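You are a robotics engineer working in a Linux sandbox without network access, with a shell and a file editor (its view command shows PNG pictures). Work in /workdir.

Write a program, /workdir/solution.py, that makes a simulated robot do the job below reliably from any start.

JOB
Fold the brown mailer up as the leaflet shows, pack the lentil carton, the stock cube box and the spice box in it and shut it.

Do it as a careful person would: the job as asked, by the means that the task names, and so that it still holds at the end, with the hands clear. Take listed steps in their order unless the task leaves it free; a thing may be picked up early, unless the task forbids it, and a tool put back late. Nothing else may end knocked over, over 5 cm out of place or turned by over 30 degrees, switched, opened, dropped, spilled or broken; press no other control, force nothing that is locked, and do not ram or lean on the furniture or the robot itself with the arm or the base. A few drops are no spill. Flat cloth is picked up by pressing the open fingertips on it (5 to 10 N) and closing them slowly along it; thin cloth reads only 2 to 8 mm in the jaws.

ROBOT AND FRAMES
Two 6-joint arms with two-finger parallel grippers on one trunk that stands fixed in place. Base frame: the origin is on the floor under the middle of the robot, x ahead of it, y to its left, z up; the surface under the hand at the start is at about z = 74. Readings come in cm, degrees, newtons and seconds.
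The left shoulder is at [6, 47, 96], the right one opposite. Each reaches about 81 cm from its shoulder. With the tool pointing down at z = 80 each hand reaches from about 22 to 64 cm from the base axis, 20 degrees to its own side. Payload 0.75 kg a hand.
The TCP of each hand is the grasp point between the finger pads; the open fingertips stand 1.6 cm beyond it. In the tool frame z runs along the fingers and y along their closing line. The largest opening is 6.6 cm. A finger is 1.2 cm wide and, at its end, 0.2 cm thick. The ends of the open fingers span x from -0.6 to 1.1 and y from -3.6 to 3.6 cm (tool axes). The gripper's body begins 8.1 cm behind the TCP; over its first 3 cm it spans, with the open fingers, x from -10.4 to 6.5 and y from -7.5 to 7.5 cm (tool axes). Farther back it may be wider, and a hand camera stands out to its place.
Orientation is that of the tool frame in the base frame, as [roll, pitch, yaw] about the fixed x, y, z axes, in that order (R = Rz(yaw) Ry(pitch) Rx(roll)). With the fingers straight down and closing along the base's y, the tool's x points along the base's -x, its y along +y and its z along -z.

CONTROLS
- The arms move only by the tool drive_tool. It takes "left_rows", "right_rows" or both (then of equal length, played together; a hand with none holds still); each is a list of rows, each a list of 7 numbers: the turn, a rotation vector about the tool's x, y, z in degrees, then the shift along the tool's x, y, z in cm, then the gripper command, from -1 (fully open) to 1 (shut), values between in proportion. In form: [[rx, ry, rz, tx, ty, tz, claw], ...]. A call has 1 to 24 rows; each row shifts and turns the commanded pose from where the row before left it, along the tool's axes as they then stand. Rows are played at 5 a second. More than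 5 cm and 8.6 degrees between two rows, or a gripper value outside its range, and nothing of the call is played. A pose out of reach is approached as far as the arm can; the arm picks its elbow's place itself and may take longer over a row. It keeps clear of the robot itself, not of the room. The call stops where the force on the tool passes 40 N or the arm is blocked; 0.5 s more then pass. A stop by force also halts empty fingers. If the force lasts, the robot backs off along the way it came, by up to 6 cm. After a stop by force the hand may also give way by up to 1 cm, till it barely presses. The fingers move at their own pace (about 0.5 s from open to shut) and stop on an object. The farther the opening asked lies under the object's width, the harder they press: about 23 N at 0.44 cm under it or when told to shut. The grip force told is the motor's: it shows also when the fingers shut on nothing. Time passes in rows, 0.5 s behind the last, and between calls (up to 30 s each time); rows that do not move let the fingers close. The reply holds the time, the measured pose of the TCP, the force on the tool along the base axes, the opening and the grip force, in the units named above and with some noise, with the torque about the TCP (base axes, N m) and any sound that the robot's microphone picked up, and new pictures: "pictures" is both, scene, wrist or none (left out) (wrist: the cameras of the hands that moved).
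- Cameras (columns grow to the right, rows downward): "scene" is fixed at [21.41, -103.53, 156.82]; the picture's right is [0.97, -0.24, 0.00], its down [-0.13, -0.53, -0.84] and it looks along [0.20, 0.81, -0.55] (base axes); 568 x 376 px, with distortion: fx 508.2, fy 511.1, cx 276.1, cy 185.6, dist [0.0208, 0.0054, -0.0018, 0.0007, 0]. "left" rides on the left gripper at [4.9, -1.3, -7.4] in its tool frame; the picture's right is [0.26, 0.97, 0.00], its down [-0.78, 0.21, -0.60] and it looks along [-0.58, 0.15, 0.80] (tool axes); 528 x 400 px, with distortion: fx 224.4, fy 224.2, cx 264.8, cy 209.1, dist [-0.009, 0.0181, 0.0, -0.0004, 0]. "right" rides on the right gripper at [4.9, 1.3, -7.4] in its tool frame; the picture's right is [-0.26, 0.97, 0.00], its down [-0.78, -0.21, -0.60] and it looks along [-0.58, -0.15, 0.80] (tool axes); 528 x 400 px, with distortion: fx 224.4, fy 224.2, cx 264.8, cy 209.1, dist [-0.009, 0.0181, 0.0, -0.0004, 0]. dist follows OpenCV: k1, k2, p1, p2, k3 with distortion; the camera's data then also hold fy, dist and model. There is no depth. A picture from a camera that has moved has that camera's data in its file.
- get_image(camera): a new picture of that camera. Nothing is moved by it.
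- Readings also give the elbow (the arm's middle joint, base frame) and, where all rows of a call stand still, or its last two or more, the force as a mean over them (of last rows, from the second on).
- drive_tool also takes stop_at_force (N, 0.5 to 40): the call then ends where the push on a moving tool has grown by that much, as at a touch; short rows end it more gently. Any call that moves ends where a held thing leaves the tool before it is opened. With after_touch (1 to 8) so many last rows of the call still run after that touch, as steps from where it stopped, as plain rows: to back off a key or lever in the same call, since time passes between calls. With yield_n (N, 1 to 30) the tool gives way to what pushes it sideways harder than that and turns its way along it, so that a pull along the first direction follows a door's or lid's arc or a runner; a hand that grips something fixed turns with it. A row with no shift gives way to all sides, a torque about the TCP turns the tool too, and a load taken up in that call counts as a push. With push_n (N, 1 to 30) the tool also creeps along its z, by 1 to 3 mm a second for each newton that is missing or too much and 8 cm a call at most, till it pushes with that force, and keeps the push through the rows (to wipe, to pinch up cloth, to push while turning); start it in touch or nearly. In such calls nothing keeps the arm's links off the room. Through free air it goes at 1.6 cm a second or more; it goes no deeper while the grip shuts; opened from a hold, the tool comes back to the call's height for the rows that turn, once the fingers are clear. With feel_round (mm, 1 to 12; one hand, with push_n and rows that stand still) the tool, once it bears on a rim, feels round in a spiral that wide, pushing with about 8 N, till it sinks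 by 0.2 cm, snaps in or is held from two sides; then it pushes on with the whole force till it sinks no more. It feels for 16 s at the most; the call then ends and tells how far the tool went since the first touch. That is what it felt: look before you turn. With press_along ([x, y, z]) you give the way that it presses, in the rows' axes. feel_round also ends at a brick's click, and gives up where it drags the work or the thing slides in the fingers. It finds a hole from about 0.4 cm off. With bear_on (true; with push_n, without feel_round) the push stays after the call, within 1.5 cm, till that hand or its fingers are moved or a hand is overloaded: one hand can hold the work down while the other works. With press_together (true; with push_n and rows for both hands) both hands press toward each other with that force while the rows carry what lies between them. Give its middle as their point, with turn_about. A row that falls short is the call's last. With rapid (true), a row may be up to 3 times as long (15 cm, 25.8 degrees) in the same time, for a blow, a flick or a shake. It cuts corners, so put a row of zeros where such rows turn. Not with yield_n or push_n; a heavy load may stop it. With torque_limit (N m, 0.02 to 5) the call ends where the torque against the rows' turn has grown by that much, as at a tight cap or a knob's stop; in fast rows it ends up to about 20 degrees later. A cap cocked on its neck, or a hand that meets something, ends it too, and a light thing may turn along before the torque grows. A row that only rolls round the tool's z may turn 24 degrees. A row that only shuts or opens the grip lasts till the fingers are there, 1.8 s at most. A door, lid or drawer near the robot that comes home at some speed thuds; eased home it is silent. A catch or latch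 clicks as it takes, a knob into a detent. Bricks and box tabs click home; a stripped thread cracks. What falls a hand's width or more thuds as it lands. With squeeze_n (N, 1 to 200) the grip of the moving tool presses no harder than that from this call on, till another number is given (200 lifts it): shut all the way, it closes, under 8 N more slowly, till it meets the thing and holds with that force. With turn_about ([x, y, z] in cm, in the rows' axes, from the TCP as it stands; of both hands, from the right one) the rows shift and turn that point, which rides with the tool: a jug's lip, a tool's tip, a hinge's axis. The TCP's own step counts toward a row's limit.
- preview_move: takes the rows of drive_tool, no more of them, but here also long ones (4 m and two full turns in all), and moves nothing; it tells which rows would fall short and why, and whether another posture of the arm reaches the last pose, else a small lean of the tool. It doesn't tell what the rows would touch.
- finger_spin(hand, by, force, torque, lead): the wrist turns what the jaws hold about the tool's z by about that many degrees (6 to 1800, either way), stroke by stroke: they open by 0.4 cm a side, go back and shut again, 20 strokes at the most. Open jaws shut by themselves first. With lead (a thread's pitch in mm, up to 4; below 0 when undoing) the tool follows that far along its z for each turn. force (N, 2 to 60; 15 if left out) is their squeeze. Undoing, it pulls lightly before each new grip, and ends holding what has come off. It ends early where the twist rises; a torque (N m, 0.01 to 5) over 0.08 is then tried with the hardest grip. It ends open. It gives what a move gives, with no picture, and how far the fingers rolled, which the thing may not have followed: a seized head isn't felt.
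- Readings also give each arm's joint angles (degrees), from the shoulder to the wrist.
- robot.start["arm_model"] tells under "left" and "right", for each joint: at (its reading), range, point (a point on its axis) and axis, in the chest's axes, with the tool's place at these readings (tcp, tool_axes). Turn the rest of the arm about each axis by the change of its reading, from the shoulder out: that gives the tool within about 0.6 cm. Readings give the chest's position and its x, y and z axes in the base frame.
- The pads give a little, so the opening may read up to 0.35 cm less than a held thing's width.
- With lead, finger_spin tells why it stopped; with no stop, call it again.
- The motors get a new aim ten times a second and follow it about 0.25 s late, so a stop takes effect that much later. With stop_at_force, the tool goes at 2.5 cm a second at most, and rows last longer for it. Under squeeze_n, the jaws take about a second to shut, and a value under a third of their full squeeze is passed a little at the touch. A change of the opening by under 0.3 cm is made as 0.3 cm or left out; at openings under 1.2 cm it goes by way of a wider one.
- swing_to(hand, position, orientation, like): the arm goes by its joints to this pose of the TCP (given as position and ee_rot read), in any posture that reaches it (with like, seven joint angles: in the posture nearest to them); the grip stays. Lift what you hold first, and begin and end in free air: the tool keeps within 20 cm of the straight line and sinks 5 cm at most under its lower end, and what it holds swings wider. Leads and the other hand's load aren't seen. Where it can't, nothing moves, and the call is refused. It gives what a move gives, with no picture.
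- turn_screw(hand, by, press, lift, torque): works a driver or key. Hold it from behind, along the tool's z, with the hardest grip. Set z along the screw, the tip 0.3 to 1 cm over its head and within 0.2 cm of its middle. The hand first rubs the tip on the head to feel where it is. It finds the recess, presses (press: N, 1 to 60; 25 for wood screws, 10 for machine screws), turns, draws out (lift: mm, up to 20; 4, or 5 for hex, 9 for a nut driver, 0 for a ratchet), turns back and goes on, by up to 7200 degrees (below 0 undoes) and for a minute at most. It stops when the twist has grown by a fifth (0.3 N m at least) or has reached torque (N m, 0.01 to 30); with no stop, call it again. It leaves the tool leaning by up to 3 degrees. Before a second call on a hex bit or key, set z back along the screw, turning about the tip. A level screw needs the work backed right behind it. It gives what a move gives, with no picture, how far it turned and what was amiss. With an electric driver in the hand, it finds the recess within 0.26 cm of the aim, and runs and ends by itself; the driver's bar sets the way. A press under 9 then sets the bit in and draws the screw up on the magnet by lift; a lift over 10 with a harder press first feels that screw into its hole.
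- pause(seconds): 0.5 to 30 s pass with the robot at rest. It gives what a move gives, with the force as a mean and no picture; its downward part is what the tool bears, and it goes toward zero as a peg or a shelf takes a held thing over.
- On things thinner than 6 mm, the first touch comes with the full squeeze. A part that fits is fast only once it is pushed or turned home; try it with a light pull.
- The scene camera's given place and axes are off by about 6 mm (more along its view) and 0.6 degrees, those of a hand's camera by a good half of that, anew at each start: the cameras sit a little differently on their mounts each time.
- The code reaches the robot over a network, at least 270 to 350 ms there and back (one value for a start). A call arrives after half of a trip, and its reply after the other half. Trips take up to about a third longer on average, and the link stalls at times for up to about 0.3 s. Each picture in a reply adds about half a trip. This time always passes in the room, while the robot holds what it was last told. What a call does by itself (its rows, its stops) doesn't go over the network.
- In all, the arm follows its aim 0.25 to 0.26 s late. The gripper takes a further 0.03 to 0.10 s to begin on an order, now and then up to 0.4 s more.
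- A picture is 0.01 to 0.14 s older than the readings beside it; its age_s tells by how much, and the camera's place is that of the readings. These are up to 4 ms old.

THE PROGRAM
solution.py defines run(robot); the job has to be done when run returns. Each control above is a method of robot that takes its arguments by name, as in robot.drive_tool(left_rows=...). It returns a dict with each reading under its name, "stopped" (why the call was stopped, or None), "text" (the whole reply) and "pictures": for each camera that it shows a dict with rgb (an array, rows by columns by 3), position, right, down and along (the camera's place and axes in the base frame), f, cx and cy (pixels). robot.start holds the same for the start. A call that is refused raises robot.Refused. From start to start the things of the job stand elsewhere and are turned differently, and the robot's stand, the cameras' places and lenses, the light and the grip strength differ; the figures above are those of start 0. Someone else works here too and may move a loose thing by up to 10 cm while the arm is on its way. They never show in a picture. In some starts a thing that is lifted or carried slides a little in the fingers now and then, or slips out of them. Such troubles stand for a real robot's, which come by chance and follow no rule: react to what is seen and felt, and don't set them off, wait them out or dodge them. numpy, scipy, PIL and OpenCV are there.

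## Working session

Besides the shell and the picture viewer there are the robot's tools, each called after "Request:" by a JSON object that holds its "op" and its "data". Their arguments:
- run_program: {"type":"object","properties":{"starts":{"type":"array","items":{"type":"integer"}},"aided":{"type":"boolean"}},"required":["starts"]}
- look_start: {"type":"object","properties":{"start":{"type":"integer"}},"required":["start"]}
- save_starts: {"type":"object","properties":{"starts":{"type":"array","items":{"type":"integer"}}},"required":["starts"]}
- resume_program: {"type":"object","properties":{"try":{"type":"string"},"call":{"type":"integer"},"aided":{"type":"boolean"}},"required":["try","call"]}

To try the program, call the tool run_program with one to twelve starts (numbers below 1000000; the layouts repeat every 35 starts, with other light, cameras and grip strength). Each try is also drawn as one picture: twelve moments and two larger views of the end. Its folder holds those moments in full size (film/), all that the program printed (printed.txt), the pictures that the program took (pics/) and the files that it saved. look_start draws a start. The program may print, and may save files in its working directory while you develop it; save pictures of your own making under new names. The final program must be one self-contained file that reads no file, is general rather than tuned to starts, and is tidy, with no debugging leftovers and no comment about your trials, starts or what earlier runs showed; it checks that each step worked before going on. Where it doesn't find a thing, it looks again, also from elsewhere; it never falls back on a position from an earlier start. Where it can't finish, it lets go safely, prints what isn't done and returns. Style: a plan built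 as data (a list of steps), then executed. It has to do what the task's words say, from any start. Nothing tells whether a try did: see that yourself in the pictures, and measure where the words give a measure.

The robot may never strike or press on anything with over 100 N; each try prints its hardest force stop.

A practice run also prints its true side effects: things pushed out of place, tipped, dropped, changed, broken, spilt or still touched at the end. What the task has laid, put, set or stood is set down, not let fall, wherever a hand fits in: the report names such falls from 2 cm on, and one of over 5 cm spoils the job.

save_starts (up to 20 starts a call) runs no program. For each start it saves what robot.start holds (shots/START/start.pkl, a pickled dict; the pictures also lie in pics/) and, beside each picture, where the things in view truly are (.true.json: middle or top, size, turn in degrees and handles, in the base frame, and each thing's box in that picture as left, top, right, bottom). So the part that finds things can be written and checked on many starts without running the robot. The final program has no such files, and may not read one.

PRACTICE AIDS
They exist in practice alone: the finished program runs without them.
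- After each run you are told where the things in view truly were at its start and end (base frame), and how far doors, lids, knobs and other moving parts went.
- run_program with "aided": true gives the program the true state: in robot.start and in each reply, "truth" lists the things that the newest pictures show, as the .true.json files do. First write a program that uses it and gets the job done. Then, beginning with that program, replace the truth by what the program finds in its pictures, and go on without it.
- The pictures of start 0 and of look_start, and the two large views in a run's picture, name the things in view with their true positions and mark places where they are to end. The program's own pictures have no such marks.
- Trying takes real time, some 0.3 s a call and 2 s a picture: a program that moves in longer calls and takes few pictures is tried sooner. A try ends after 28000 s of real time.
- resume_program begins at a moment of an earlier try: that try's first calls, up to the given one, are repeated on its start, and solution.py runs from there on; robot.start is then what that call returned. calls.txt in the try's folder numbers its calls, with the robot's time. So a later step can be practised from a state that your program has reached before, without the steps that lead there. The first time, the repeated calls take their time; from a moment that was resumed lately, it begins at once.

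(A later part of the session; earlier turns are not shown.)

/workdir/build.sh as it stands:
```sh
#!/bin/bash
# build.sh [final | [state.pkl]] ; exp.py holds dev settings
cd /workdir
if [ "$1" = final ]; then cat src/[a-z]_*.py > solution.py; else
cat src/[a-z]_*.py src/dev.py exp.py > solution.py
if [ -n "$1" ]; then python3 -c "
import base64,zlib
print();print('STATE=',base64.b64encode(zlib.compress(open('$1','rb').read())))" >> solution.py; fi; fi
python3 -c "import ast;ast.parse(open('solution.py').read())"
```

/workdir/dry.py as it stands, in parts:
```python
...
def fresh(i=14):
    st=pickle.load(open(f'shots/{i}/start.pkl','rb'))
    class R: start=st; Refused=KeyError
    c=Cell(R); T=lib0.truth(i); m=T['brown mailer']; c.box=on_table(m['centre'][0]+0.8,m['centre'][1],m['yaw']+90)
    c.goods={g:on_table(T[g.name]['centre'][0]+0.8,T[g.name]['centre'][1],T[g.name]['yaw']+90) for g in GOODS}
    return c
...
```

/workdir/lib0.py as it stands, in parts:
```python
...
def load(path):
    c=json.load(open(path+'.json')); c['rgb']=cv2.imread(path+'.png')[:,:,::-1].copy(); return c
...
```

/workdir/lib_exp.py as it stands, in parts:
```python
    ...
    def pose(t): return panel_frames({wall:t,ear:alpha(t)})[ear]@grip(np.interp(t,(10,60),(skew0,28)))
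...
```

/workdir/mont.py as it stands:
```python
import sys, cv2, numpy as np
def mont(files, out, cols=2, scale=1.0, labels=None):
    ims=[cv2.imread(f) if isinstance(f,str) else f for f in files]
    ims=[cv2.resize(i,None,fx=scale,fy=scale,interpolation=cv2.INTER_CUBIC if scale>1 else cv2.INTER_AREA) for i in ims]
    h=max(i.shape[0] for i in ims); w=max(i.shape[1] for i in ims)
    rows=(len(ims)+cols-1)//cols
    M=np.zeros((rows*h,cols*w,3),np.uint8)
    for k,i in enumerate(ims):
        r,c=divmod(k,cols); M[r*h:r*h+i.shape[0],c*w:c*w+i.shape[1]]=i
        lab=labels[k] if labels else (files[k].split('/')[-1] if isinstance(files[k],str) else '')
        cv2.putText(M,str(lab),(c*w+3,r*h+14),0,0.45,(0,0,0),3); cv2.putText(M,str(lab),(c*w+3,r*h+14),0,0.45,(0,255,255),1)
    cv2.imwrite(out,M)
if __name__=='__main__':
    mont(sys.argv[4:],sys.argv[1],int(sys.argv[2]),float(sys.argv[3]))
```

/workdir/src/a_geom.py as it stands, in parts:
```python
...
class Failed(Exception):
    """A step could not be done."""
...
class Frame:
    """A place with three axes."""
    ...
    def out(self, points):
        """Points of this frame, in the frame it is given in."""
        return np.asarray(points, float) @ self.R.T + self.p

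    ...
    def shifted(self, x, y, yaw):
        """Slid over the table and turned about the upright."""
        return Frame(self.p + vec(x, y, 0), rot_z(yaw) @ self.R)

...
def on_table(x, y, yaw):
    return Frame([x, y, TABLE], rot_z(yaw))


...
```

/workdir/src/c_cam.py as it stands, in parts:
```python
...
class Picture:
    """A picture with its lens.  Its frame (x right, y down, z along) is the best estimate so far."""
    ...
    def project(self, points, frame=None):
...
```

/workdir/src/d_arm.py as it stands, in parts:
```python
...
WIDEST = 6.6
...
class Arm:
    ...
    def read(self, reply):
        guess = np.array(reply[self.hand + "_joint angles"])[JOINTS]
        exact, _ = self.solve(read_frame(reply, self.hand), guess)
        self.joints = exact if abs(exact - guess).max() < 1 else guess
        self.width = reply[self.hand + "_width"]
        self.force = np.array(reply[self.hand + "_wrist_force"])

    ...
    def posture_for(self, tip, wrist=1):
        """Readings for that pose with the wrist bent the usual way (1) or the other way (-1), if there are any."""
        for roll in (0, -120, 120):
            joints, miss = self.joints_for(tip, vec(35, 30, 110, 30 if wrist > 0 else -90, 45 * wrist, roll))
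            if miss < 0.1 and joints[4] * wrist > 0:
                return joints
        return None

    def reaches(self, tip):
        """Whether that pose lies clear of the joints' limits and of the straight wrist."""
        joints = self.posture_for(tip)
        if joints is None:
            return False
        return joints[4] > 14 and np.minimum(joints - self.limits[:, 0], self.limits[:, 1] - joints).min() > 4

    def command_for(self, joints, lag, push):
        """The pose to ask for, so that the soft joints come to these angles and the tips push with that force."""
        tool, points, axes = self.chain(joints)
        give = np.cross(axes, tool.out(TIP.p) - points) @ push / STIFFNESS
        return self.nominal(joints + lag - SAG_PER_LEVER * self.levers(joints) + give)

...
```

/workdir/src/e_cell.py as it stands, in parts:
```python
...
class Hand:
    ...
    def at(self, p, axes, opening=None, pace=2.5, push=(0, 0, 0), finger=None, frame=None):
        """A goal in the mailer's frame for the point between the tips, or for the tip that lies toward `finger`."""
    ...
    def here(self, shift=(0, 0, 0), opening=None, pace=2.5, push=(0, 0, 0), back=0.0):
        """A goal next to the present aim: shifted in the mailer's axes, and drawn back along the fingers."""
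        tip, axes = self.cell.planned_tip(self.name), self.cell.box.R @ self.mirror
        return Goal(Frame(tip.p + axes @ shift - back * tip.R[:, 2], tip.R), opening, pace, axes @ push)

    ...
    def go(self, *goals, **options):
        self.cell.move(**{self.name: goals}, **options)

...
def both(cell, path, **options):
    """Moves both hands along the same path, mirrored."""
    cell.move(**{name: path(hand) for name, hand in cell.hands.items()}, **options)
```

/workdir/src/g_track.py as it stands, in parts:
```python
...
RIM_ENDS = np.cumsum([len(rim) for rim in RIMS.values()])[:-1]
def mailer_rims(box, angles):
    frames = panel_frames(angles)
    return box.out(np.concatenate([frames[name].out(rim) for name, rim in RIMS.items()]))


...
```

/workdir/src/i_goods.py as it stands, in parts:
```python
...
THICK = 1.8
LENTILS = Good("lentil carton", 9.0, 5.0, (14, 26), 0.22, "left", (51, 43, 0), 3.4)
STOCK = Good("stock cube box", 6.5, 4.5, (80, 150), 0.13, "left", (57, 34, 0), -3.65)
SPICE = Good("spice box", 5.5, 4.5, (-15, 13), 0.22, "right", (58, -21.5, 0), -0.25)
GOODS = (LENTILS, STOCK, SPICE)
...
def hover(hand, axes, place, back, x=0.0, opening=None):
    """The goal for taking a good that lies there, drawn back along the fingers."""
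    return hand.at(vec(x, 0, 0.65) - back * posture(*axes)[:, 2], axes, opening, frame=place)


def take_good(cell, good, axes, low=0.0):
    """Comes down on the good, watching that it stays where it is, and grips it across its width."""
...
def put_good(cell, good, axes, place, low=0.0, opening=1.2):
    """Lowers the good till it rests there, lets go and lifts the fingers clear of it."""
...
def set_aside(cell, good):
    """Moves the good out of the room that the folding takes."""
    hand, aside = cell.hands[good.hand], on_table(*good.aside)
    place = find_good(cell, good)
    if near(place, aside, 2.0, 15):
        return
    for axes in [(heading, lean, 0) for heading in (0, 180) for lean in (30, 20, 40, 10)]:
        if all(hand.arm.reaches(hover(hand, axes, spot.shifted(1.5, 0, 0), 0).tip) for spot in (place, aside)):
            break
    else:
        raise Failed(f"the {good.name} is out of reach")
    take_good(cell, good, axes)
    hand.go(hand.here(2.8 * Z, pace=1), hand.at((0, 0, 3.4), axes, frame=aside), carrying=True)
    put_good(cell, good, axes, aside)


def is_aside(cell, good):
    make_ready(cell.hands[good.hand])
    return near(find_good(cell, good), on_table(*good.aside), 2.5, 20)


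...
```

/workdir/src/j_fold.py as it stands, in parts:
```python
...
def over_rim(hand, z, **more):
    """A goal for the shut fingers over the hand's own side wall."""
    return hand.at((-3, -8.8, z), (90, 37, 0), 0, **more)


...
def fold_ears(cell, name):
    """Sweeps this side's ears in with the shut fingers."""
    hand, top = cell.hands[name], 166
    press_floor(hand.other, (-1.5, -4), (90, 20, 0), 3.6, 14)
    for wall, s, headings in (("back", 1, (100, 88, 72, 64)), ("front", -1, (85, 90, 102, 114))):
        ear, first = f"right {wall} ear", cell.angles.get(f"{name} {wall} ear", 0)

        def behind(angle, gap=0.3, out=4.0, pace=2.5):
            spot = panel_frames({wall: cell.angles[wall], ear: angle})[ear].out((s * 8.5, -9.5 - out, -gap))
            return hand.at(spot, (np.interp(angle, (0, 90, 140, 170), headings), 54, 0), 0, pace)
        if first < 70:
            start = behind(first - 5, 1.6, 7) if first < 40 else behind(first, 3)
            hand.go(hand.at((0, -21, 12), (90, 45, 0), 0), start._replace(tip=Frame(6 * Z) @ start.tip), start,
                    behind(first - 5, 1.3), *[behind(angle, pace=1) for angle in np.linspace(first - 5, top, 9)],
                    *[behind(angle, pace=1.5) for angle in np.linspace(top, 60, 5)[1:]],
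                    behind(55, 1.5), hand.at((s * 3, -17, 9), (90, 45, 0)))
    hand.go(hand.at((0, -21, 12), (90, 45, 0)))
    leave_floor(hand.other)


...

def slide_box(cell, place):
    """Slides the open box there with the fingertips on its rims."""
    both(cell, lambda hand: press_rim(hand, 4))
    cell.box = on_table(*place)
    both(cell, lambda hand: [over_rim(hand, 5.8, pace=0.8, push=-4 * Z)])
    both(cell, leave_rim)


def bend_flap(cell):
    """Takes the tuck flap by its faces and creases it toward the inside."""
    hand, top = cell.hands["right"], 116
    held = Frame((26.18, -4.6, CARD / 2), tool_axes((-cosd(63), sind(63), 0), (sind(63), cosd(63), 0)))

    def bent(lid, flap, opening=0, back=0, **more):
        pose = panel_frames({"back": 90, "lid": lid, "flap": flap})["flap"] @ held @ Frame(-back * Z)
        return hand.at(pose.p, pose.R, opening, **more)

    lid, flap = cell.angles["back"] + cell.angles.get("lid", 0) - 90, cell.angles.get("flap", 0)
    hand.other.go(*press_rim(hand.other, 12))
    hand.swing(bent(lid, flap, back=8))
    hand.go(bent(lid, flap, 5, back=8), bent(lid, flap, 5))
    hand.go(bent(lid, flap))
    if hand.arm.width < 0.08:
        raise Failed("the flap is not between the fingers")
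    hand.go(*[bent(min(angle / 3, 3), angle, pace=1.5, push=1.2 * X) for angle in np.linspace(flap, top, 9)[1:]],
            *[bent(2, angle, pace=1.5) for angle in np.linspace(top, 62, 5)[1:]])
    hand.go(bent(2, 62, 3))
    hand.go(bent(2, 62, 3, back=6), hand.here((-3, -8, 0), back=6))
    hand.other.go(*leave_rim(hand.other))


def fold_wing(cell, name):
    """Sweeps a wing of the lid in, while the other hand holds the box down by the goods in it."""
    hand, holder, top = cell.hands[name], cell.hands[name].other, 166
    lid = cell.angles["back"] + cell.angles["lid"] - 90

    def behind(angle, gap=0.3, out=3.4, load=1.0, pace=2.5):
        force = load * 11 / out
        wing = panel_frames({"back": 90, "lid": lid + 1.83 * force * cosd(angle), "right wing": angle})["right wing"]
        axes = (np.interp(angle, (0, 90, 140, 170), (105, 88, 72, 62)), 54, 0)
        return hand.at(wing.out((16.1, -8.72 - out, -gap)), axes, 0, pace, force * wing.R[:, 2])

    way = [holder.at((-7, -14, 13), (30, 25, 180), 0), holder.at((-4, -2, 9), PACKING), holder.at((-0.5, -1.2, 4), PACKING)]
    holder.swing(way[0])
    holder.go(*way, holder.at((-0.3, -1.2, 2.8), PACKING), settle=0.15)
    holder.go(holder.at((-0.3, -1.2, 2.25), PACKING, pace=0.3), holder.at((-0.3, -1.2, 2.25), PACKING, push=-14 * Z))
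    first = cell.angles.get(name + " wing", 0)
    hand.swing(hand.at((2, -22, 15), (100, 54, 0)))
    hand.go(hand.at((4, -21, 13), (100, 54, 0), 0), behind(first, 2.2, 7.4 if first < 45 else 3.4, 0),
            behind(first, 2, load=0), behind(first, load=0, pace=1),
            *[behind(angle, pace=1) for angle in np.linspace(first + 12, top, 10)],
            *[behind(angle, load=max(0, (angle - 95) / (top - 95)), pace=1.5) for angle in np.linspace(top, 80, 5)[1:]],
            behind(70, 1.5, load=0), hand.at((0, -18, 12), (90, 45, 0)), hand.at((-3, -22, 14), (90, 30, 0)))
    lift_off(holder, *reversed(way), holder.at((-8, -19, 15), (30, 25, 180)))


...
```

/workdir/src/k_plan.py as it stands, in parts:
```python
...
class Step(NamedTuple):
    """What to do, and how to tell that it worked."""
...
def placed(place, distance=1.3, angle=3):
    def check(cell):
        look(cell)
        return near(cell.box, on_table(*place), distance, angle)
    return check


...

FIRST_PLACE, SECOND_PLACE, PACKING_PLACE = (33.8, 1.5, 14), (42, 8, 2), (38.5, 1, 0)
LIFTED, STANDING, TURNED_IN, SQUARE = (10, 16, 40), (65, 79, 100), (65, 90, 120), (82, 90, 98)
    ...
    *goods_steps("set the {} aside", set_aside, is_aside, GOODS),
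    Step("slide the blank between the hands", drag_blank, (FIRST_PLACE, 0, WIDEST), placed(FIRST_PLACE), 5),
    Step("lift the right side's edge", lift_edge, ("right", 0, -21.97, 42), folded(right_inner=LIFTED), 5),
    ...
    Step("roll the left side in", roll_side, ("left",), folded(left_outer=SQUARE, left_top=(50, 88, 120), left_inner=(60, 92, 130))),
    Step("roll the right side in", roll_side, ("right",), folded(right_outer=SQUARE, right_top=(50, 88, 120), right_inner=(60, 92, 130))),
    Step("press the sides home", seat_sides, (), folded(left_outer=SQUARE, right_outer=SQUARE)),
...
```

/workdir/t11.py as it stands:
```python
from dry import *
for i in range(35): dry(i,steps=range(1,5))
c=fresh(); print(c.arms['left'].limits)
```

View /workdir/v/a.png

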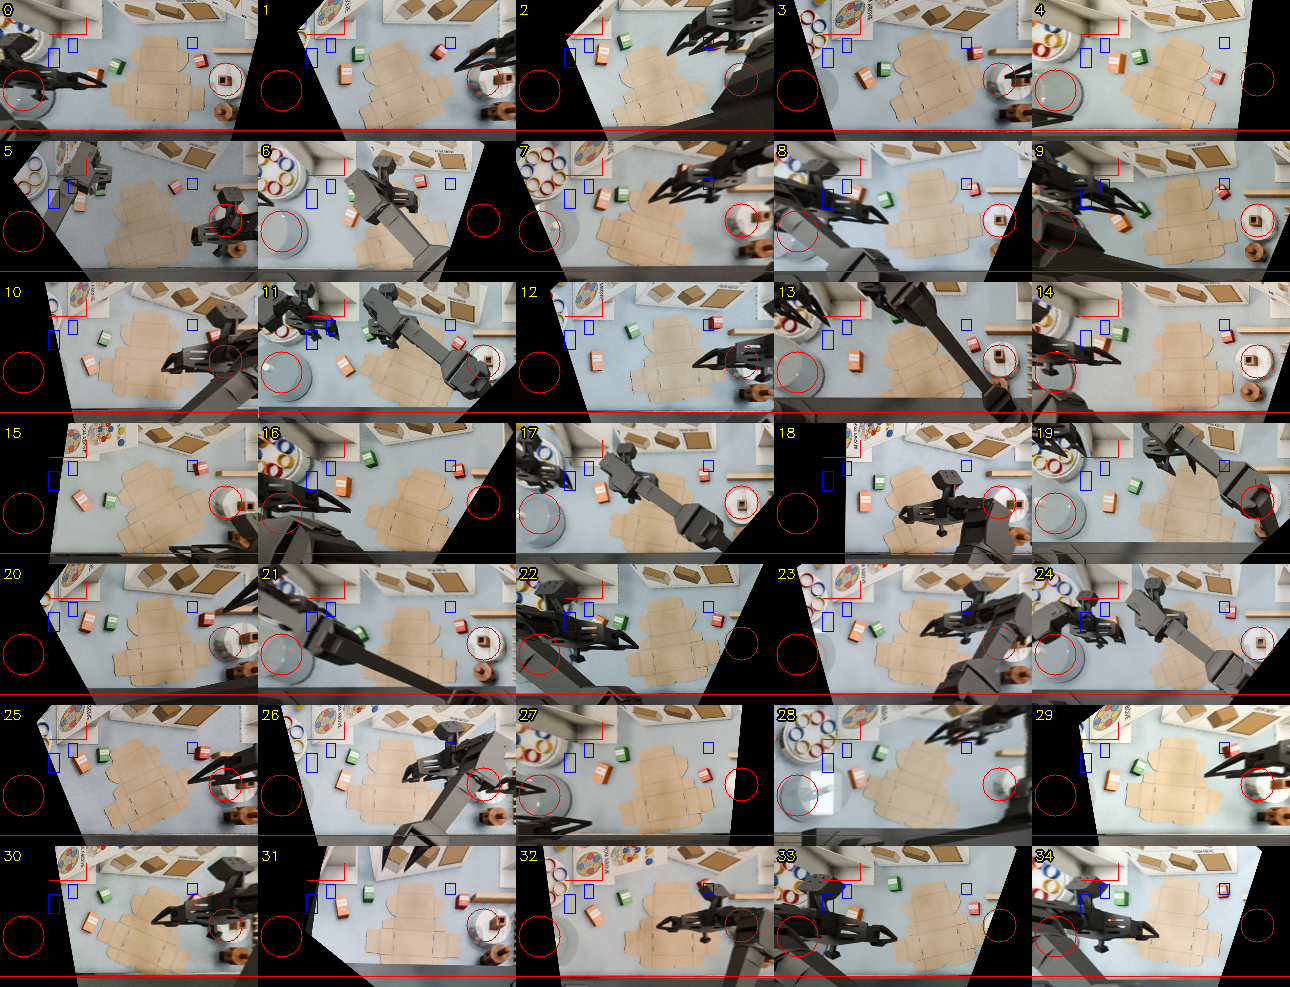

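```bash
cd /workdir && python3 - <<'E'
p='src/i_goods.py'; s=open(p).read()
s=s.replace("(51, 43, 0)","(50.5, 36.5, 8)").replace("(57, 34, 0)","(56, 28, 8)").replace("(58, -21.5, 0)","(58.5, -22.5, 0)").replace("for lean in (30, 20, 40, 10)","for lean in (20, 30, 38, 45, 10)").replace("spot.shifted(1.5, 0, 0)","spot.shifted(0.6, 0, 0)")
open(p,'w').write(s)
p='src/j_fold.py'; s=open(p).read()
a=s.index('def slide_box'); b=s.index('def bend_flap')
s=s[:a]+'''def slide_box(cell, place):
    """Slides the open box there with the fingertips on its rims, or on the side that still lies flat."""
    def contact(hand, height, pace=2.5, push=0):
        if cell.angles.get(hand.name + " outer", 0) > 80:
            return over_rim(hand, 5.8 + height, pace=pace, push=-push * Z)
        return hand.at((-3, -13, 0.4 + height), (90, 30, 0), 0, pace, -push * Z)
    both(cell, lambda hand: [contact(hand, 4), contact(hand, 1.2)], settle=0.2)
    both(cell, lambda hand: [contact(hand, 0, 0.3), contact(hand, 0, push=4)])
    cell.box = on_table(*place)
    both(cell, lambda hand: [contact(hand, 0, 0.8, 4)])
    both(cell, leave_rim)


'''+s[b:]
open(p,'w').write(s)
p='src/k_plan.py'; s=open(p).read()
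s=s.replace("FIRST_PLACE, SECOND_PLACE, PACKING_PLACE = (33.8, 1.5, 14), (42, 8, 2), (38.5, 1, 0)","FIRST_PLACE, SECOND_PLACE, THIRD_PLACE, PACKING_PLACE = (33.8, 1.5, 14), (42, 4, 2), (41.5, 10.5, 0), (38.5, 1, 0)")
s=s.replace("(FIRST_PLACE, 0, WIDEST)","(FIRST_PLACE, 3, WIDEST)")
s=s.replace('''    Step("roll the right side in"''','''    Step("slide the box to the left", slide_box, (THIRD_PLACE,), placed(THIRD_PLACE, 1.5, 4), 4),
    Step("roll the right side in"''')
open(p,'w').write(s)
E
sed -i 's/^c=fresh.*//' t11.py; python3 t11.py | grep -v "slide the blank between   card" | cut -c1-170;  python3 dry.py 14 | tail -14; ./build.sh
```

```text
7 3 set the spice box aside FAILED the spice box is out of reach [1139] 
10 3 set the spice box aside  r.cam-marble:0.4[1103]
13 2 set the stock cube box a FAILED the stock cube box is out of reach [1139] 
13 4 slide the blank between   l.rail-platform:0.9[1265] card-stock:0.0[]
34 1 set the lentil carton as FAILED the left hand cannot reach [45.3 33.6 77.4] [1141, 748] l.j6:3.0[1110]
34 2 set the stock cube box a  l.j6:3.0[1101] l.finger~-table:0.3[1101] l.finger~-lenti:0.0[1101]
14 8 lift the left back ear  l.j2:4.0[1294]
14 9 raise the back wall  l.j6:4.8[1324] l.cam-card:0.1[1332]
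14 10 slide the blank outward  l.rail-card:0.1[1266] l.stalk-card:0.1[1268] r.rail-card:0.1[1266]
14 11 raise the front wall  r.cam-card:0.3[1331] r.stalk-card:0.1[1331]
14 12 fold the right ears in  r.cam-spice:0.9[1349] r.rail-card:0.3[1349]
14 13 fold the left ears in  l.cam-stock:0.7[1349] l.rail-card:0.2[1349]
14 15 roll the left side in  l.rail-lenti:1.4[1395] l.stalk-card:0.3[1401] hands:0.8[1401]
14 17 roll the right side in  r.stalk-card:0.2[1401]
14 22 make room between them  r.finger-lenti:0.0[1201] r.finger-stock:0.0[1201]
14 23 pack the spice box  r.finger-lenti:0.0[1124] r.finger-stock:0.0[1124]
14 25 fold the left wing in  r.cam-card:0.5[1470] r.finger-spice:0.0[1471] hands:2.4[1474]
14 26 fold the right wing in  l.cam-card:0.5[1470] l.finger-spice:0.0[1471] hands:2.4[1474]
14 27 shut the lid  r.rail-card:0.5[1509] r.cam-card:0.6[1509]
```

```bash
cd /workdir && python3 - <<'E'
p='src/d_arm.py'; s=open(p).read()
a=s.index('    def reaches('); b=s.index('    def command_for(')
s=s[:a]+'''    def margin(self, tip):
        """How many degrees that pose lies from the joints' limits and from a straight or twisted wrist."""
        joints = self.posture_for(tip)
        if joints is None:
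            return -1
        return min(joints[4], 110 - abs(joints[3]), *(joints - self.limits[:, 0]), *(self.limits[:, 1] - joints))

'''+s[b:]
open(p,'w').write(s)
p='src/i_goods.py'; s=open(p).read()
a=s.index('    for axes in [(heading'); b=s.index('    take_good(cell, good, axes)\n')
s=s[:a]+'''
    def margin(axes):
        return min(20 - 0.1 * abs(axes[1] - 14), *(hand.arm.margin(hover(hand, axes, spot, back).tip)
                                                   for spot in (place, aside) for back in (0, 7)))
    axes = max(((0, lean, 0) for lean in (0, 8, 15, 22, 30, 38, 45)), key=margin)
    if margin(axes) < 1:
        raise Failed(f"the {good.name} is out of reach")
'''+s[b:]
open(p,'w').write(s)
E
python3 t11.py | grep -v "slide the blank between   card" | cut -c1-170; python3 - <<'E'
from dry import *
c=fresh(); h=c.hands['left']
for x,y,yaw in ((62.8,11,14),(63.8,10,8),(56,28,8),(58.5,22.5,0),(50.5,36.5,8),(43,32,-29)):
    print(x,y,[(l,h.arm.posture_for(hover(h,(0,l,0),on_table(x,y,yaw),0).tip)) for l in (0,15,38,45)])
E
```

```text
7 3 set the spice box aside FAILED the spice box is out of reach [1141] 
10 3 set the spice box aside  r.cam-marble:1.2[1110]
13 2 set the stock cube box a FAILED the stock cube box is out of reach [1141] 
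13 4 slide the blank between   l.rail-platform:0.9[1267] card-stock:0.0[]
21 3 set the spice box aside  r.rail-marble:1.4[1110]
62.8 11 [(0, None), (15, None), (38, None), (45, array([ 43.2,  68.4,  43.6, -49.2,  51.7,  83.3]))]
63.8 10 [(0, None), (15, None), (38, None), (45, array([ 42.3,  68.9,  42.6, -47.8,  47.2,  77.3]))]
56 28 [(0, array([20.6, 51.4, 65.8,  0. , 62.8, 28.5])), (15, array([ 23.8,  43.5,  83.4, -12. ,  41. ,  39.9])), (38, array([ 29.3,  39.6, 101.5, -73.1,  22.9, 102.6])), (45, array([ 31. ,  40.4, 105.2, -96.8,  26.6, 127.3]))]
58.5 22.5 [(0, array([24.9, 62.8, 42.9,  0. , 74.4, 24.8])), (15, array([27.4, 50.9, 68.2, -9.2, 47.9, 32.8])), (38, array([ 31.8,  44.5,  90.6, -60.1,  22. ,  84.3])), (45, array([ 33.2,  44.8,  95. , -89. ,  22.8, 113.7]))]
50.5 36.5 [(0, array([13.1, 38.4, 92.2,  0. , 49.5, 21. ])), (15, array([ 15.9,  32.3, 106.3, -12.8,  28.3,  34.5])), (38, array([  21.3,   30.7,  122.6, -112.6,   19. ,  137.6])), (45, array([  23. ,   32.4,  126. , -129.7,   28.3,  156.3]))]
43 32 [(0, array([ 22.1,  30.7, 107.8,  -0. ,  41.6,  -6.9])), (15, array([ 21. ,  25.1, 121.2,   6.3,  19. , -13.7])), (38, array([  18.7,   25.2,  137.6,  162.3,   21.2, -171.7])), (45, None)]
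```

```bash
cd /workdir && python3 - <<'E'
p='src/d_arm.py'; s=open(p).read()
s=s.replace("110 - abs(joints[3])","135 - abs(joints[3])")
open(p,'w').write(s)
p='src/i_goods.py'; s=open(p).read()
a=s.index('    def margin(axes)'); b=s.index('def is_aside')
s=s[:a]+'''    def margin(choice):
        skew, lean = choice
        poses = [hover(hand, (heading, lean, 0), spot, back) for heading, spot in ((skew, place), (0, aside))
                 for back in (0, 7)]
        return min(20 - 0.1 * abs(lean - 14) - 0.7 * abs(skew), *(hand.arm.margin(pose.tip) for pose in poses))
    skew, lean = max(((skew, lean) for skew in (0, 15, -15) for lean in (0, 8, 15, 22, 30, 38, 44)), key=margin)
    if margin((skew, lean)) < 1:
        raise Failed(f"the {good.name} is out of reach")
    take_good(cell, good, (skew, lean, 0))
    hand.go(hand.here(2.8 * Z, pace=1), hand.at((0, 0, 3.4), (0, lean, 0), frame=aside), carrying=True)
    put_good(cell, good, (0, lean, 0), aside)


'''+s[b:]
open(p,'w').write(s)
E
time python3 t11.py | grep -v "slide the blank between   card" | cut -c1-170; ./build.sh
```

```text
10 3 set the spice box aside  r.cam-marble:1.2[1110]
13 4 slide the blank between   l.rail-platform:0.9[1269]
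21 3 set the spice box aside  r.rail-marble:1.4[1110]
real	0m42.913s
user	0m42.804s
sys	0m0.101s
```

Request:
{"op": "run_program", "data": {"starts": [14], "aided": true}}

```text
start 14: the program ran to its end; ended at 712 s after 362 calls; force stops 0; side effects: none; picture: runs/054_start14/film.png
truly, at the start (base frame, cm): brown mailer middle [30.8, -5.0, 74.1], turned -89.0 degrees; lentil carton middle [47.6, 31.2, 74.9], turned -108.0 degrees; brown mailer inside top [31.2, -5.0, 74.3], turned -89.0 degrees; stock cube box middle [53.2, 22.5, 74.9], turned -101.0 degrees; spice box middle [52.0, -25.6, 74.9], turned -78.0 degrees; brown mailer left inner wall middle [30.5, 14.2, 74.1], turned to 0.0 degrees (shut 90.0, open 0.0); brown mailer left wall top middle [30.5, 11.0, 74.1], turned to 0.0 degrees (shut 90.0, open 0.0); brown mailer back wall middle [39.6, -4.8, 74.1], turned to -0.0 degrees (shut 90.0, open 0.0); brown mailer right outer wall middle [31.1, -17.7, 74.1], turned to -0.0 degrees (shut 90.0, open 0.0); brown mailer left outer wall middle [30.6, 7.8, 74.1], turned to -0.0 degrees (shut 90.0, open 0.0); brown mailer right back ear middle [39.7, -16.9, 74.1], turned to 0.0 degrees (shut 90.0, open 0.0); brown mailer left back ear middle [39.3, 7.3, 74.1], turned to 0.0 degrees (shut 90.0, open 0.0); brown mailer right wall top middle [31.1, -21.0, 74.1], turned to 0.0 degrees (shut 90.0, open 0.0); brown mailer front wall middle [22.1, -5.1, 74.1], turned to 0.0 degrees (shut 90.0, open 0.0); brown mailer right front ear middle [22.4, -17.2, 74.1], turned to -0.0 degrees (shut 90.0, open 0.0); brown mailer left front ear middle [21.9, 7.0, 74.1], turned to -0.0 degrees (shut 90.0, open 0.0)
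truly, at the end (base frame, cm): brown mailer middle [41.0, 3.8, 74.1], turned -88.0 degrees; lentil carton middle [49.6, 36.4, 74.9], turned -82.0 degrees; brown mailer inside top [41.4, 3.8, 74.3], turned -88.0 degrees; stock cube box middle [54.9, 27.9, 74.9], turned -82.0 degrees; spice box middle [57.4, -22.9, 74.9], turned -91.0 degrees; brown mailer left inner wall middle [40.2, 22.8, 74.9], turned to 14.9 degrees (shut 90.0, open 0.0); brown mailer left front ear middle [36.6, 13.6, 77.4], turned to 79.0 degrees (shut 90.0, open 0.0); brown mailer right inner wall middle [41.8, -15.2, 75.0], turned to 15.5 degrees (shut 90.0, open 0.0); brown mailer right front ear middle [37.5, -6.0, 77.4], turned to 87.0 degrees (shut 90.0, open 0.0); brown mailer left wall top middle [40.3, 19.8, 74.2], turned to 0.4 degrees (shut 90.0, open 0.0); brown mailer right wall top middle [41.7, -12.2, 74.2], turned to 0.5 degrees (shut 90.0, open 0.0); brown mailer left outer wall middle [40.4, 16.5, 74.2], turned to 0.1 degrees (shut 90.0, open 0.0); brown mailer right outer wall middle [41.5, -8.9, 74.2], turned to 0.3 degrees (shut 90.0, open 0.0); brown mailer left back ear middle [45.7, 14.1, 77.8], turned to 76.6 degrees (shut 90.0, open 0.0); brown mailer right back ear middle [46.6, -6.1, 77.8], turned to 76.2 degrees (shut 90.0, open 0.0); brown mailer left lid wing middle [52.6, 15.1, 84.1], turned to -1.3 degrees (shut 90.0, open 0.0)
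truly, parts that move: brown mailer left inner wall turns from 90 (shut) to 0 (open) degrees: 0 at the start, 0 to 38.2 on the way, 14.9 at the end; brown mailer left wall top turns from 90 (shut) to 0 (open) degrees: 0 at the start, -0.1 to 8.1 on the way, 0.4 at the end; brown mailer back wall turns from 90 (shut) to 0 (open) degrees: -0 at the start, -0 to 145 on the way, 58.6 at the end; brown mailer right outer wall turns from 90 (shut) to 0 (open) degrees: -0 at the start, -0.2 to 2.3 on the way, 0.3 at the end; brown mailer left outer wall turns from 90 (shut) to 0 (open) degrees: -0 at the start, -0.2 to 1.9 on the way, 0.1 at the end; brown mailer right back ear turns from 90 (shut) to 0 (open) degrees: 0 at the start, -6.1 to 76.4 on the way, 76.2 at the end; brown mailer left back ear turns from 90 (shut) to 0 (open) degrees: 0 at the start, -36.4 to 76.7 on the way, 76.6 at the end; brown mailer right wall top turns from 90 (shut) to 0 (open) degrees: 0 at the start, -0.2 to 7.3 on the way, 0.5 at the end
FAILED at 14 push the walls upright: it does not look right
```

```bash
cd /workdir && cat runs/054_start14/dev.txt | cut -c1-230
```

```text
0 find the blank #0
  look [31.6 -4.9] 1.2 q[0.9] gauge [0.8 0.1] 0.1 [1 2 2 1 1 1 2 1 3 2 3 1 1] err [-0.  0.] -0.0
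1 set the lentil carton aside #28
  lenti s [48.5 31.2] -17 s0.65 err [ 0.2 -0. ] 1
  lenti l [48.5 31.4] -17 s0.71 err [0.2 0.1] 1
  lenti l [48.4 31.4] -18 s0.72 err [0.1 0. ] 0
  lenti s [50.4 36.5] 8 s0.63 err [ 0.  -0.1] 0
2 set the stock cube box aside #49
  stock s [54. 23.] -11 s0.66 err [-0.   0.3] -0
  stock l [53.9 22.6] -11 s0.70 err [-0.1 -0. ] -1
  stock l [54.1 22.8] -11 s0.70 err [0.1 0.1] 0
  stock s [55.8 28.2] 7 s0.72 err [0.1 0.1] -1
3 set the spice box aside #66
  spice s [ 53.  -25.3] 11 s0.71 err [0.2 0.1] -1
  spice r [ 53.1 -25.3] 13 s0.74 err [0.3 0.1] 1
  spice r [ 53.1 -25.3] 13 s0.74 err [0.3 0.1] 1
  spice s [ 58.3 -22.6] -4 s0.71 err [0.1 0.1] -3
4 slide the blank between the hands #84
  look [32.5 -0.5] 6.4 q[0.88] err [-0.1 -0.1] 0.1
  look [33.2  0.3] 9.6 q[0.89] err [-0.1 -0. ] 0.4
  look [33.6  0.7] 11.2 q[0.9] err [-0.  -0.1] 0.1
5 lift the right side's edge #118
  look [33.5  1.1] 12.3 q[0.89] err [-0.1 -0.1] 0.1 Ri=15/16
6 lift the right front ear #132
  look [33.3  1.7] 13.5 q[0.92] err [-0.1 -0. ] 0.1 Rfe=16/18
7 lift the left side's edge #146
  look [33.4  1.1] 12.5 q[0.89] err [-0.1 -0. ] 0.3 Li=16/15
8 lift the left back ear #161
  look [33.6  0.5] 11.9 q[0.87] err [-0.  0.] -0.2 Lbe=16/17
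9 raise the back wall #176
  look [33.6  0.3] 13.3 q[0.8] err [-0.1 -0. ] -0.0 B=73 lid=-0 Lbe=-3/-1 Rbe=-7
10 slide the blank outward #199
  look [40.6  3.3] 3.4 q[0.75] err [-0.  0.] -0.1
  look [41.6  3.8] 3.0 q[0.74] err [-0.1 -0. ] -0.0
11 raise the front wall #226
  look [41.5  3.9] 3.0 q[0.67] err [-0.  0.] -0.0 F=77 Lfe=-7/-8 Rfe=-2/-1
12 fold the right ears in #247
  look [41.5  3.8] 3.0 q[0.72] err [-0.1 -0.2] -0.0 Rfe=58/75 Rbe=73/76
  look [41.5  3.8] 3.0 q[0.73] err [-0.  -0.2] -0.0 Rfe=61/82 Rbe=73/76
  look [41.6  3.7] 3.2 q[0.72] err [-0.1 -0.2] 0.1 Rfe=70/87 Rbe=72/76
13 fold the left ears in #293
  look [41.6  3.8] 3.2 q[0.74] err [-0.1 -0.2] 0.2 Lfe=77/79 Lbe=74/77 Rfe=69/87 Rbe=71/76
14 push the walls upright #310
  look [41.7  3.8] 2.8 q[0.71] err [-0.  -0.1] -0.2 F=77 B=59 Rfe=69/87
  look [41.7  3.8] 2.7 q[0.72] err [-0.1 -0.1] 0.4 F=77 B=58 Rfe=68/87
  look [41.7  3.8] 2.7 q[0.73] err [-0.1 -0.1] 0.4 F=77 B=58 Rfe=68/87 Rbe=71/76
FAILED at 14 push the walls upright: it does not look right
```

```bash
cd /workdir && python3 - <<'E'
p='src/j_fold.py'; s=open(p).read()
s=s.replace('''*[behind(angle, pace=1) for angle in np.linspace(first - 5, top, 9)],
                    *[behind(angle, pace=1.5) for angle in np.linspace(top, 60, 5)[1:]],
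''','''*[behind(angle, pace=1) for angle in np.linspace(first - 5, top, 9)])
            hand.go(*[behind(angle, pace=1.5) for angle in np.linspace(top, 60, 5)],
''')
s=s.replace('''for angle in np.linspace(flap, top, 9)[1:]],
            *[bent(2''','''for angle in np.linspace(flap, top, 9)[1:]])
    hand.go(*[bent(2''')
s=s.replace('''np.linspace(first + 12, top, 10)],
            *[behind(angle, load=max(0, (angle - 95) / (top - 95)), pace=1.5) for angle in np.linspace(top, 80, 5)[1:]],''','''np.linspace(first + 12, top, 10)])
    hand.go(*[behind(angle, load=max(0, (angle - 95) / (top - 95)), pace=1.5) for angle in np.linspace(top, 80, 5)],''')
open(p,'w').write(s)
E
cat > view.py <<'E'
# view.py run [tagprefix[:cam]...] : montage of logged pictures; -o draws the estimated model
import sys,pickle,glob,numpy as np,cv2
from mont import mont
from dry import *
args=[a for a in sys.argv[1:] if a[0]!='-']
d=sorted(glob.glob('runs/*'))[-1] if args[0]=='last' else glob.glob(f'runs/{int(args[0]):03d}_*')[0]
L=pickle.load(open(d+'/log.pkl','rb')); sel=args[1:]; ims=[];labs=[]
def match(s,l):
    if s[0]=='#': a,_,b=s[1:].partition('-'); return int(a)<=l['n']<=int(b or a)
    t,_,c=s.partition(':'); return (l['tag']==t or not t.isdigit() and l['tag'].startswith(t)) and l['cam'].startswith(c)
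L=[l for l in L if not sel or any(match(s,l) for s in sel)]
W=420 if len(L)>4 else 640
if len(L)>12: W=320
for l in L:
    rgb=cv2.imdecode(l['data']['rgb'],1); pic=Picture({**l['data'],'rgb':rgb},Frame(*l['frame'])); im=np.ascontiguousarray(rgb[...,::-1]); o=np.zeros(2); S=W/528
    box=Frame(*l['result'][:2]) if 'result' in l else Frame(*l['box']) if l['box'] else on_table(35,0,0)
    if l['cam']=='scene' and '-f' not in sys.argv:
        r=int(pic.focal[0]*26/np.linalg.norm(pic.frame.p-box.p)); c=pic.project(box.out((2,0,7))).astype(int); o=np.maximum(c-(r,int(r*0.757)),0); im=im[o[1]:o[1]+int(2*r*0.757),o[0]:o[0]+2*r]; S=W/(2*r)
    im=cv2.resize(im,None,fx=S,fy=S,interpolation=cv2.INTER_CUBIC); im=(255*(im/255.)**0.75).astype(np.uint8)
    if '-o' in sys.argv:
        for rim in np.split(pic.project(mailer_rims(box,l['result'][2] if 'result' in l else l['angles'])),RIM_ENDS): cv2.polylines(im,[((rim-o+0.5)*S).astype(np.int32)],True,(255,0,0),1)
    can=np.zeros((int(W*0.757),W,3),np.uint8); h,w=min(im.shape[0],can.shape[0]),min(im.shape[1],W); can[:h,:w]=im[:h,:w]
    ims.append(can); labs.append(f"{l['tag']}:{l['cam'][0]} #{l['n']}")
mont(ims,'v/a.png',1290//W,1.0,labs); print(d,len(ims))
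E
echo "TRACE={'square_walls','fold_ears'}; LAST=14; PLAN[14]=PLAN[14]._replace(tries=1)" > exp.py; ./build.sh runs/054_start14/state_12.pkl
```

```text
(no output)
```

Request:
{"op": "resume_program", "data": {"try": "runs/054_start14", "call": 247, "aided": true}}

```text
start 14: the program ran to its end; ended at 572 s after 71 calls; force stops 0; side effects: none; picture: runs/055_start14/film.png
truly, at the start (base frame, cm): brown mailer middle [30.8, -5.0, 74.1], turned -89.0 degrees; lentil carton middle [47.6, 31.2, 74.9], turned -108.0 degrees; brown mailer inside top [31.2, -5.0, 74.3], turned -89.0 degrees; stock cube box middle [53.2, 22.5, 74.9], turned -101.0 degrees; spice box middle [52.0, -25.6, 74.9], turned -78.0 degrees; brown mailer left inner wall middle [30.5, 14.2, 74.1], turned to 0.0 degrees (shut 90.0, open 0.0); brown mailer left wall top middle [30.5, 11.0, 74.1], turned to 0.0 degrees (shut 90.0, open 0.0); brown mailer back wall middle [39.6, -4.8, 74.1], turned to -0.0 degrees (shut 90.0, open 0.0); brown mailer right outer wall middle [31.1, -17.7, 74.1], turned to -0.0 degrees (shut 90.0, open 0.0); brown mailer left outer wall middle [30.6, 7.8, 74.1], turned to -0.0 degrees (shut 90.0, open 0.0); brown mailer right back ear middle [39.7, -16.9, 74.1], turned to 0.0 degrees (shut 90.0, open 0.0); brown mailer left back ear middle [39.3, 7.3, 74.1], turned to 0.0 degrees (shut 90.0, open 0.0); brown mailer right wall top middle [31.1, -21.0, 74.1], turned to 0.0 degrees (shut 90.0, open 0.0); brown mailer front wall middle [22.1, -5.1, 74.1], turned to 0.0 degrees (shut 90.0, open 0.0); brown mailer right front ear middle [22.4, -17.2, 74.1], turned to -0.0 degrees (shut 90.0, open 0.0); brown mailer left front ear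 middle [21.9, 7.0, 74.1], turned to -0.0 degrees (shut 90.0, open 0.0)
truly, at the end (base frame, cm): brown mailer middle [41.4, 3.7, 74.1], turned -89.0 degrees; lentil carton middle [49.6, 36.4, 74.9], turned -82.0 degrees; brown mailer inside top [41.8, 3.7, 74.3], turned -89.0 degrees; stock cube box middle [54.9, 27.9, 74.9], turned -82.0 degrees; spice box middle [57.4, -22.9, 74.9], turned -91.0 degrees; brown mailer left inner wall middle [40.9, 22.7, 74.9], turned to 15.0 degrees (shut 90.0, open 0.0); brown mailer right inner wall middle [41.8, -15.4, 75.0], turned to 15.5 degrees (shut 90.0, open 0.0); brown mailer left front ear middle [37.3, 13.2, 77.4], turned to 87.0 degrees (shut 90.0, open 0.0); brown mailer right front ear middle [37.7, -6.1, 77.4], turned to 84.6 degrees (shut 90.0, open 0.0); brown mailer left wall top middle [41.0, 19.7, 74.2], turned to 0.6 degrees (shut 90.0, open 0.0); brown mailer right wall top middle [41.7, -12.3, 74.2], turned to 0.6 degrees (shut 90.0, open 0.0); brown mailer left outer wall middle [41.1, 16.4, 74.2], turned to 0.0 degrees (shut 90.0, open 0.0); brown mailer right outer wall middle [41.7, -9.1, 74.2], turned to 0.3 degrees (shut 90.0, open 0.0); brown mailer left back ear middle [46.2, 13.5, 77.9], turned to 86.0 degrees (shut 90.0, open 0.0); brown mailer right back ear middle [46.7, -6.0, 77.9], turned to 83.3 degrees (shut 90.0, open 0.0); brown mailer left lid wing middle [53.0, 14.8, 84.2], turned to -1.5 degrees (shut 90.0, open 0.0)
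truly, parts that move: brown mailer left inner wall turns from 90 (shut) to 0 (open) degrees: 0 at the start, 0 to 38.2 on the way, 15 at the end; brown mailer left wall top turns from 90 (shut) to 0 (open) degrees: 0 at the start, -0.1 to 8.1 on the way, 0.6 at the end; brown mailer back wall turns from 90 (shut) to 0 (open) degrees: -0 at the start, -0 to 145 on the way, 59.4 at the end; brown mailer right outer wall turns from 90 (shut) to 0 (open) degrees: -0 at the start, -0.2 to 2.3 on the way, 0.3 at the end; brown mailer left outer wall turns from 90 (shut) to 0 (open) degrees: -0 at the start, -0.2 to 1.9 on the way, 0 at the end; brown mailer right back ear turns from 90 (shut) to 0 (open) degrees: 0 at the start, -6.1 to 157.2 on the way, 83.3 at the end; brown mailer left back ear turns from 90 (shut) to 0 (open) degrees: 0 at the start, -36.4 to 162.2 on the way, 86 at the end; brown mailer right wall top turns from 90 (shut) to 0 (open) degrees: 0 at the start, -0.2 to 7.3 on the way, 0.6 at the end
FAILED at 14 push the walls upright: it does not look right
```

```bash
cd /workdir && cat $(ls -d runs/* | tail -1)/dev.txt | cut -c1-200; python3 view.py last squa 14
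```

```text
12 fold the right ears in #247
   [fold1344] [ 0.3 -0.1] -1.1 t0 | l [-1.6  4.1  1.1] e[-0.1  0.1 -0. ] w3.58 F[ 2. -1.  2.]
   [fold1344] [ 0.5 -0.3] -0.7 t0 | l [-1.5  4.   0.5] e[ 0.  -0.   0.1] w3.58 F[ 2. -2. 16.]
   [fold1353] [ 0.5 -0.3] -0.7 t0 B=62 Rbe=157 | l [-1.5  4.   0.5] e[-0.   0.   0.1] w3.58 F[-1.  2. 15.] r [ 5.6 -5.7  3.1] e[-0.1 -0.  -0. ] w0.0 F[-4. -6.  4.]
   [fold1355] [ 0.4 -0.3] -0.7 t0 B=62 Rbe=83 | l [-1.5  4.   0.5] e[-0.   0.   0.1] w3.58 F[-2.  2. 15.] r [  3.  -17.    8.8] e[-0.  -0.  -0.2] w0.0 F[ 7.  3. -4.]
   [fold1353] [ 0.4 -0.3] -0.7 t0 F=67 B=62 Rfe=160 Rbe=83 | l [-1.5  4.   0.5] e[-0.   0.   0.1] w3.58 F[-1.  1. 15.] r [-4.8 -5.9  3. ] e[ 0.3 -0.1  0. ] w0.0 F[-4. -5.  3.]
   [fold1355] [ 0.4 -0.3] -0.7 t0 F=67 B=62 Rfe=85 Rbe=83 | l [-1.5  4.   0.5] e[-0.  -0.   0.1] w3.58 F[-0. -0. 15.] r [ -2.9 -16.9   9. ] e[ 0.1  0.1 -0. ] w0.0 F[-0.  1. -5.]
   [fold1357] [ 0.4 -0.3] -0.7 t0 F=67 B=62 Rfe=85 Rbe=83 | l [-1.5  4.   0.5] e[-0.  -0.   0.1] w3.58 F[-1.  1. 14.] r [  0.1 -21.   11.9] e[ 0.1 -0.  -0.1] w0.0 F[ 1.  1. -5.]
   [fold1358] [ 0.4 -0.2] -0.7 t0 Rbe=83 |
  look [41.9  3.6] 2.2 q[0.72] err [-0.1 -0.2] -0.2 Rfe=65/85 Rbe=80/83
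13 fold the left ears in #272
   [fold1344] [0.1 0.2] 0.2 t0 Rfe=85 Rbe=83 | r [-1.5 -4.   1.1] e[ 0. -0. -0.] w3.58 F[ 0.  0. -6.]
   [fold1344] [0.1 0.2] 0.2 t0 Rfe=85 Rbe=83 | r [-1.2 -3.9  0.5] e[0.3 0.1 0.1] w3.58 F[ 4.  4. 15.]
   [fold1353] [0.1 0.2] 0.2 t0 Lbe=162 Rfe=85 Rbe=83 | l [5.8 5.7 3. ] e[-0.1 -0.  -0.2] w0.0 F[-6.  5.  3.] r [-1.2 -3.9  0.6] e[0.3 0.1 0.1] w3.58 F[ 4.  3. 13.]
   [fold1355] [0.1 0.2] 0.2 t0 Lbe=86 Rfe=85 Rbe=83 | l [ 3.1 17.   8.9] e[ 0.1  0.  -0.1] w0.0 F[ 7. -2. -3.] r [-1.2 -3.9  0.6] e[0.3 0.1 0.1] w3.58 F[ 2.  2. 14.]
   [fold1353] [0.1 0.2] -0.3 t0 Lfe=164 Lbe=86 Rfe=85 Rbe=83 | l [-5.5  5.9  3.1] e[0.2 0.2 0. ] w0.0 F[-5.  4.  3.] r [-1.3 -3.9  0.6] e[0.2 0.1 0.1] w3.58 F[ 2.  1. 14.]
   [fold1355] [0.1 0.2] -0.3 t0 Lfe=87 Lbe=86 Rfe=85 Rbe=83 | l [-3.1 17.   9. ] e[-0.1 -0.  -0. ] w0.0 F[-2. -0. -5.] r [-1.3 -3.9  0.6] e[0.2 0.1 0.1] w3.58 F[ 2.  1. 13.]
   [fold1357] [0.1 0.2] -0.2 t0 Lfe=87 Lbe=86 Rfe=85 Rbe=83 | l [-0.1 21.1 11.9] e[-0.1  0.1 -0.1] w0.0 F[-0. -1. -4.] r [-1.3 -3.9  0.6] e[0.2 0.1 0.1] w3.58 F[ 2.  1. 13.]
   [fold1358] [0.1 0.2] -0.2 t0 Lfe=87 Lbe=86 Rfe=85 Rbe=83 |
  look [41.9  3.6] 2.3 q[0.74] err [-0.1 -0.1] 0.4 Lfe=83/87 Lbe=82/86 Rfe=65/85
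14 push the walls upright #299
   [squa1364] [0.1 0.1] -0.4 t0 Lfe=87 Lbe=86 Rfe=85 Rbe=83 | r [-1.9 -4.5  1.1] e[-0.1 -0.  -0. ] w0.0 F[0. 1. 2.]
   [squa1364] [0.2 0.3] -0.4 t0 Lfe=87 Lbe=86 Rfe=85 Rbe=83 | r [-1.9 -4.5  0.4] e[-0.1  0.  -0. ] w0.0 F[ 4.  3. 16.]
   [squa1366] [0.2 0.3] -0.4 t0 F=78 Lfe=87 Rfe=85 Rbe=83 | l [-9.  15.9 10. ] e[ 0.  -0.1  0. ] w0.0 F[ 5. -4. -5.] r [-1.9 -4.5  0.4] e[-0.1  0.  -0. ] w0.0 F[ 2.  1. 16.]
   [squa1370] [0.3 0.2] -1.1 t0 F=78 Lfe=87 Lbe=86 Rfe=85 Rbe=83 | r [-1.9 -4.5  0.4] e[-0.1  0.  -0. ] w0.0 F[-4. -5. 18.]
   [squa1372] [0.3 0.2] -1.1 t0 Lfe=87 Lbe=86 Rfe=85 Rbe=83 |
  look [42.1  3.7] 1.5 q[0.71] err [-0.1 -0.1] 0.3 F=77 B=59 Rfe=65/85
FAILED at 14 push the walls upright: it does not look right
runs/055_start14 8
```

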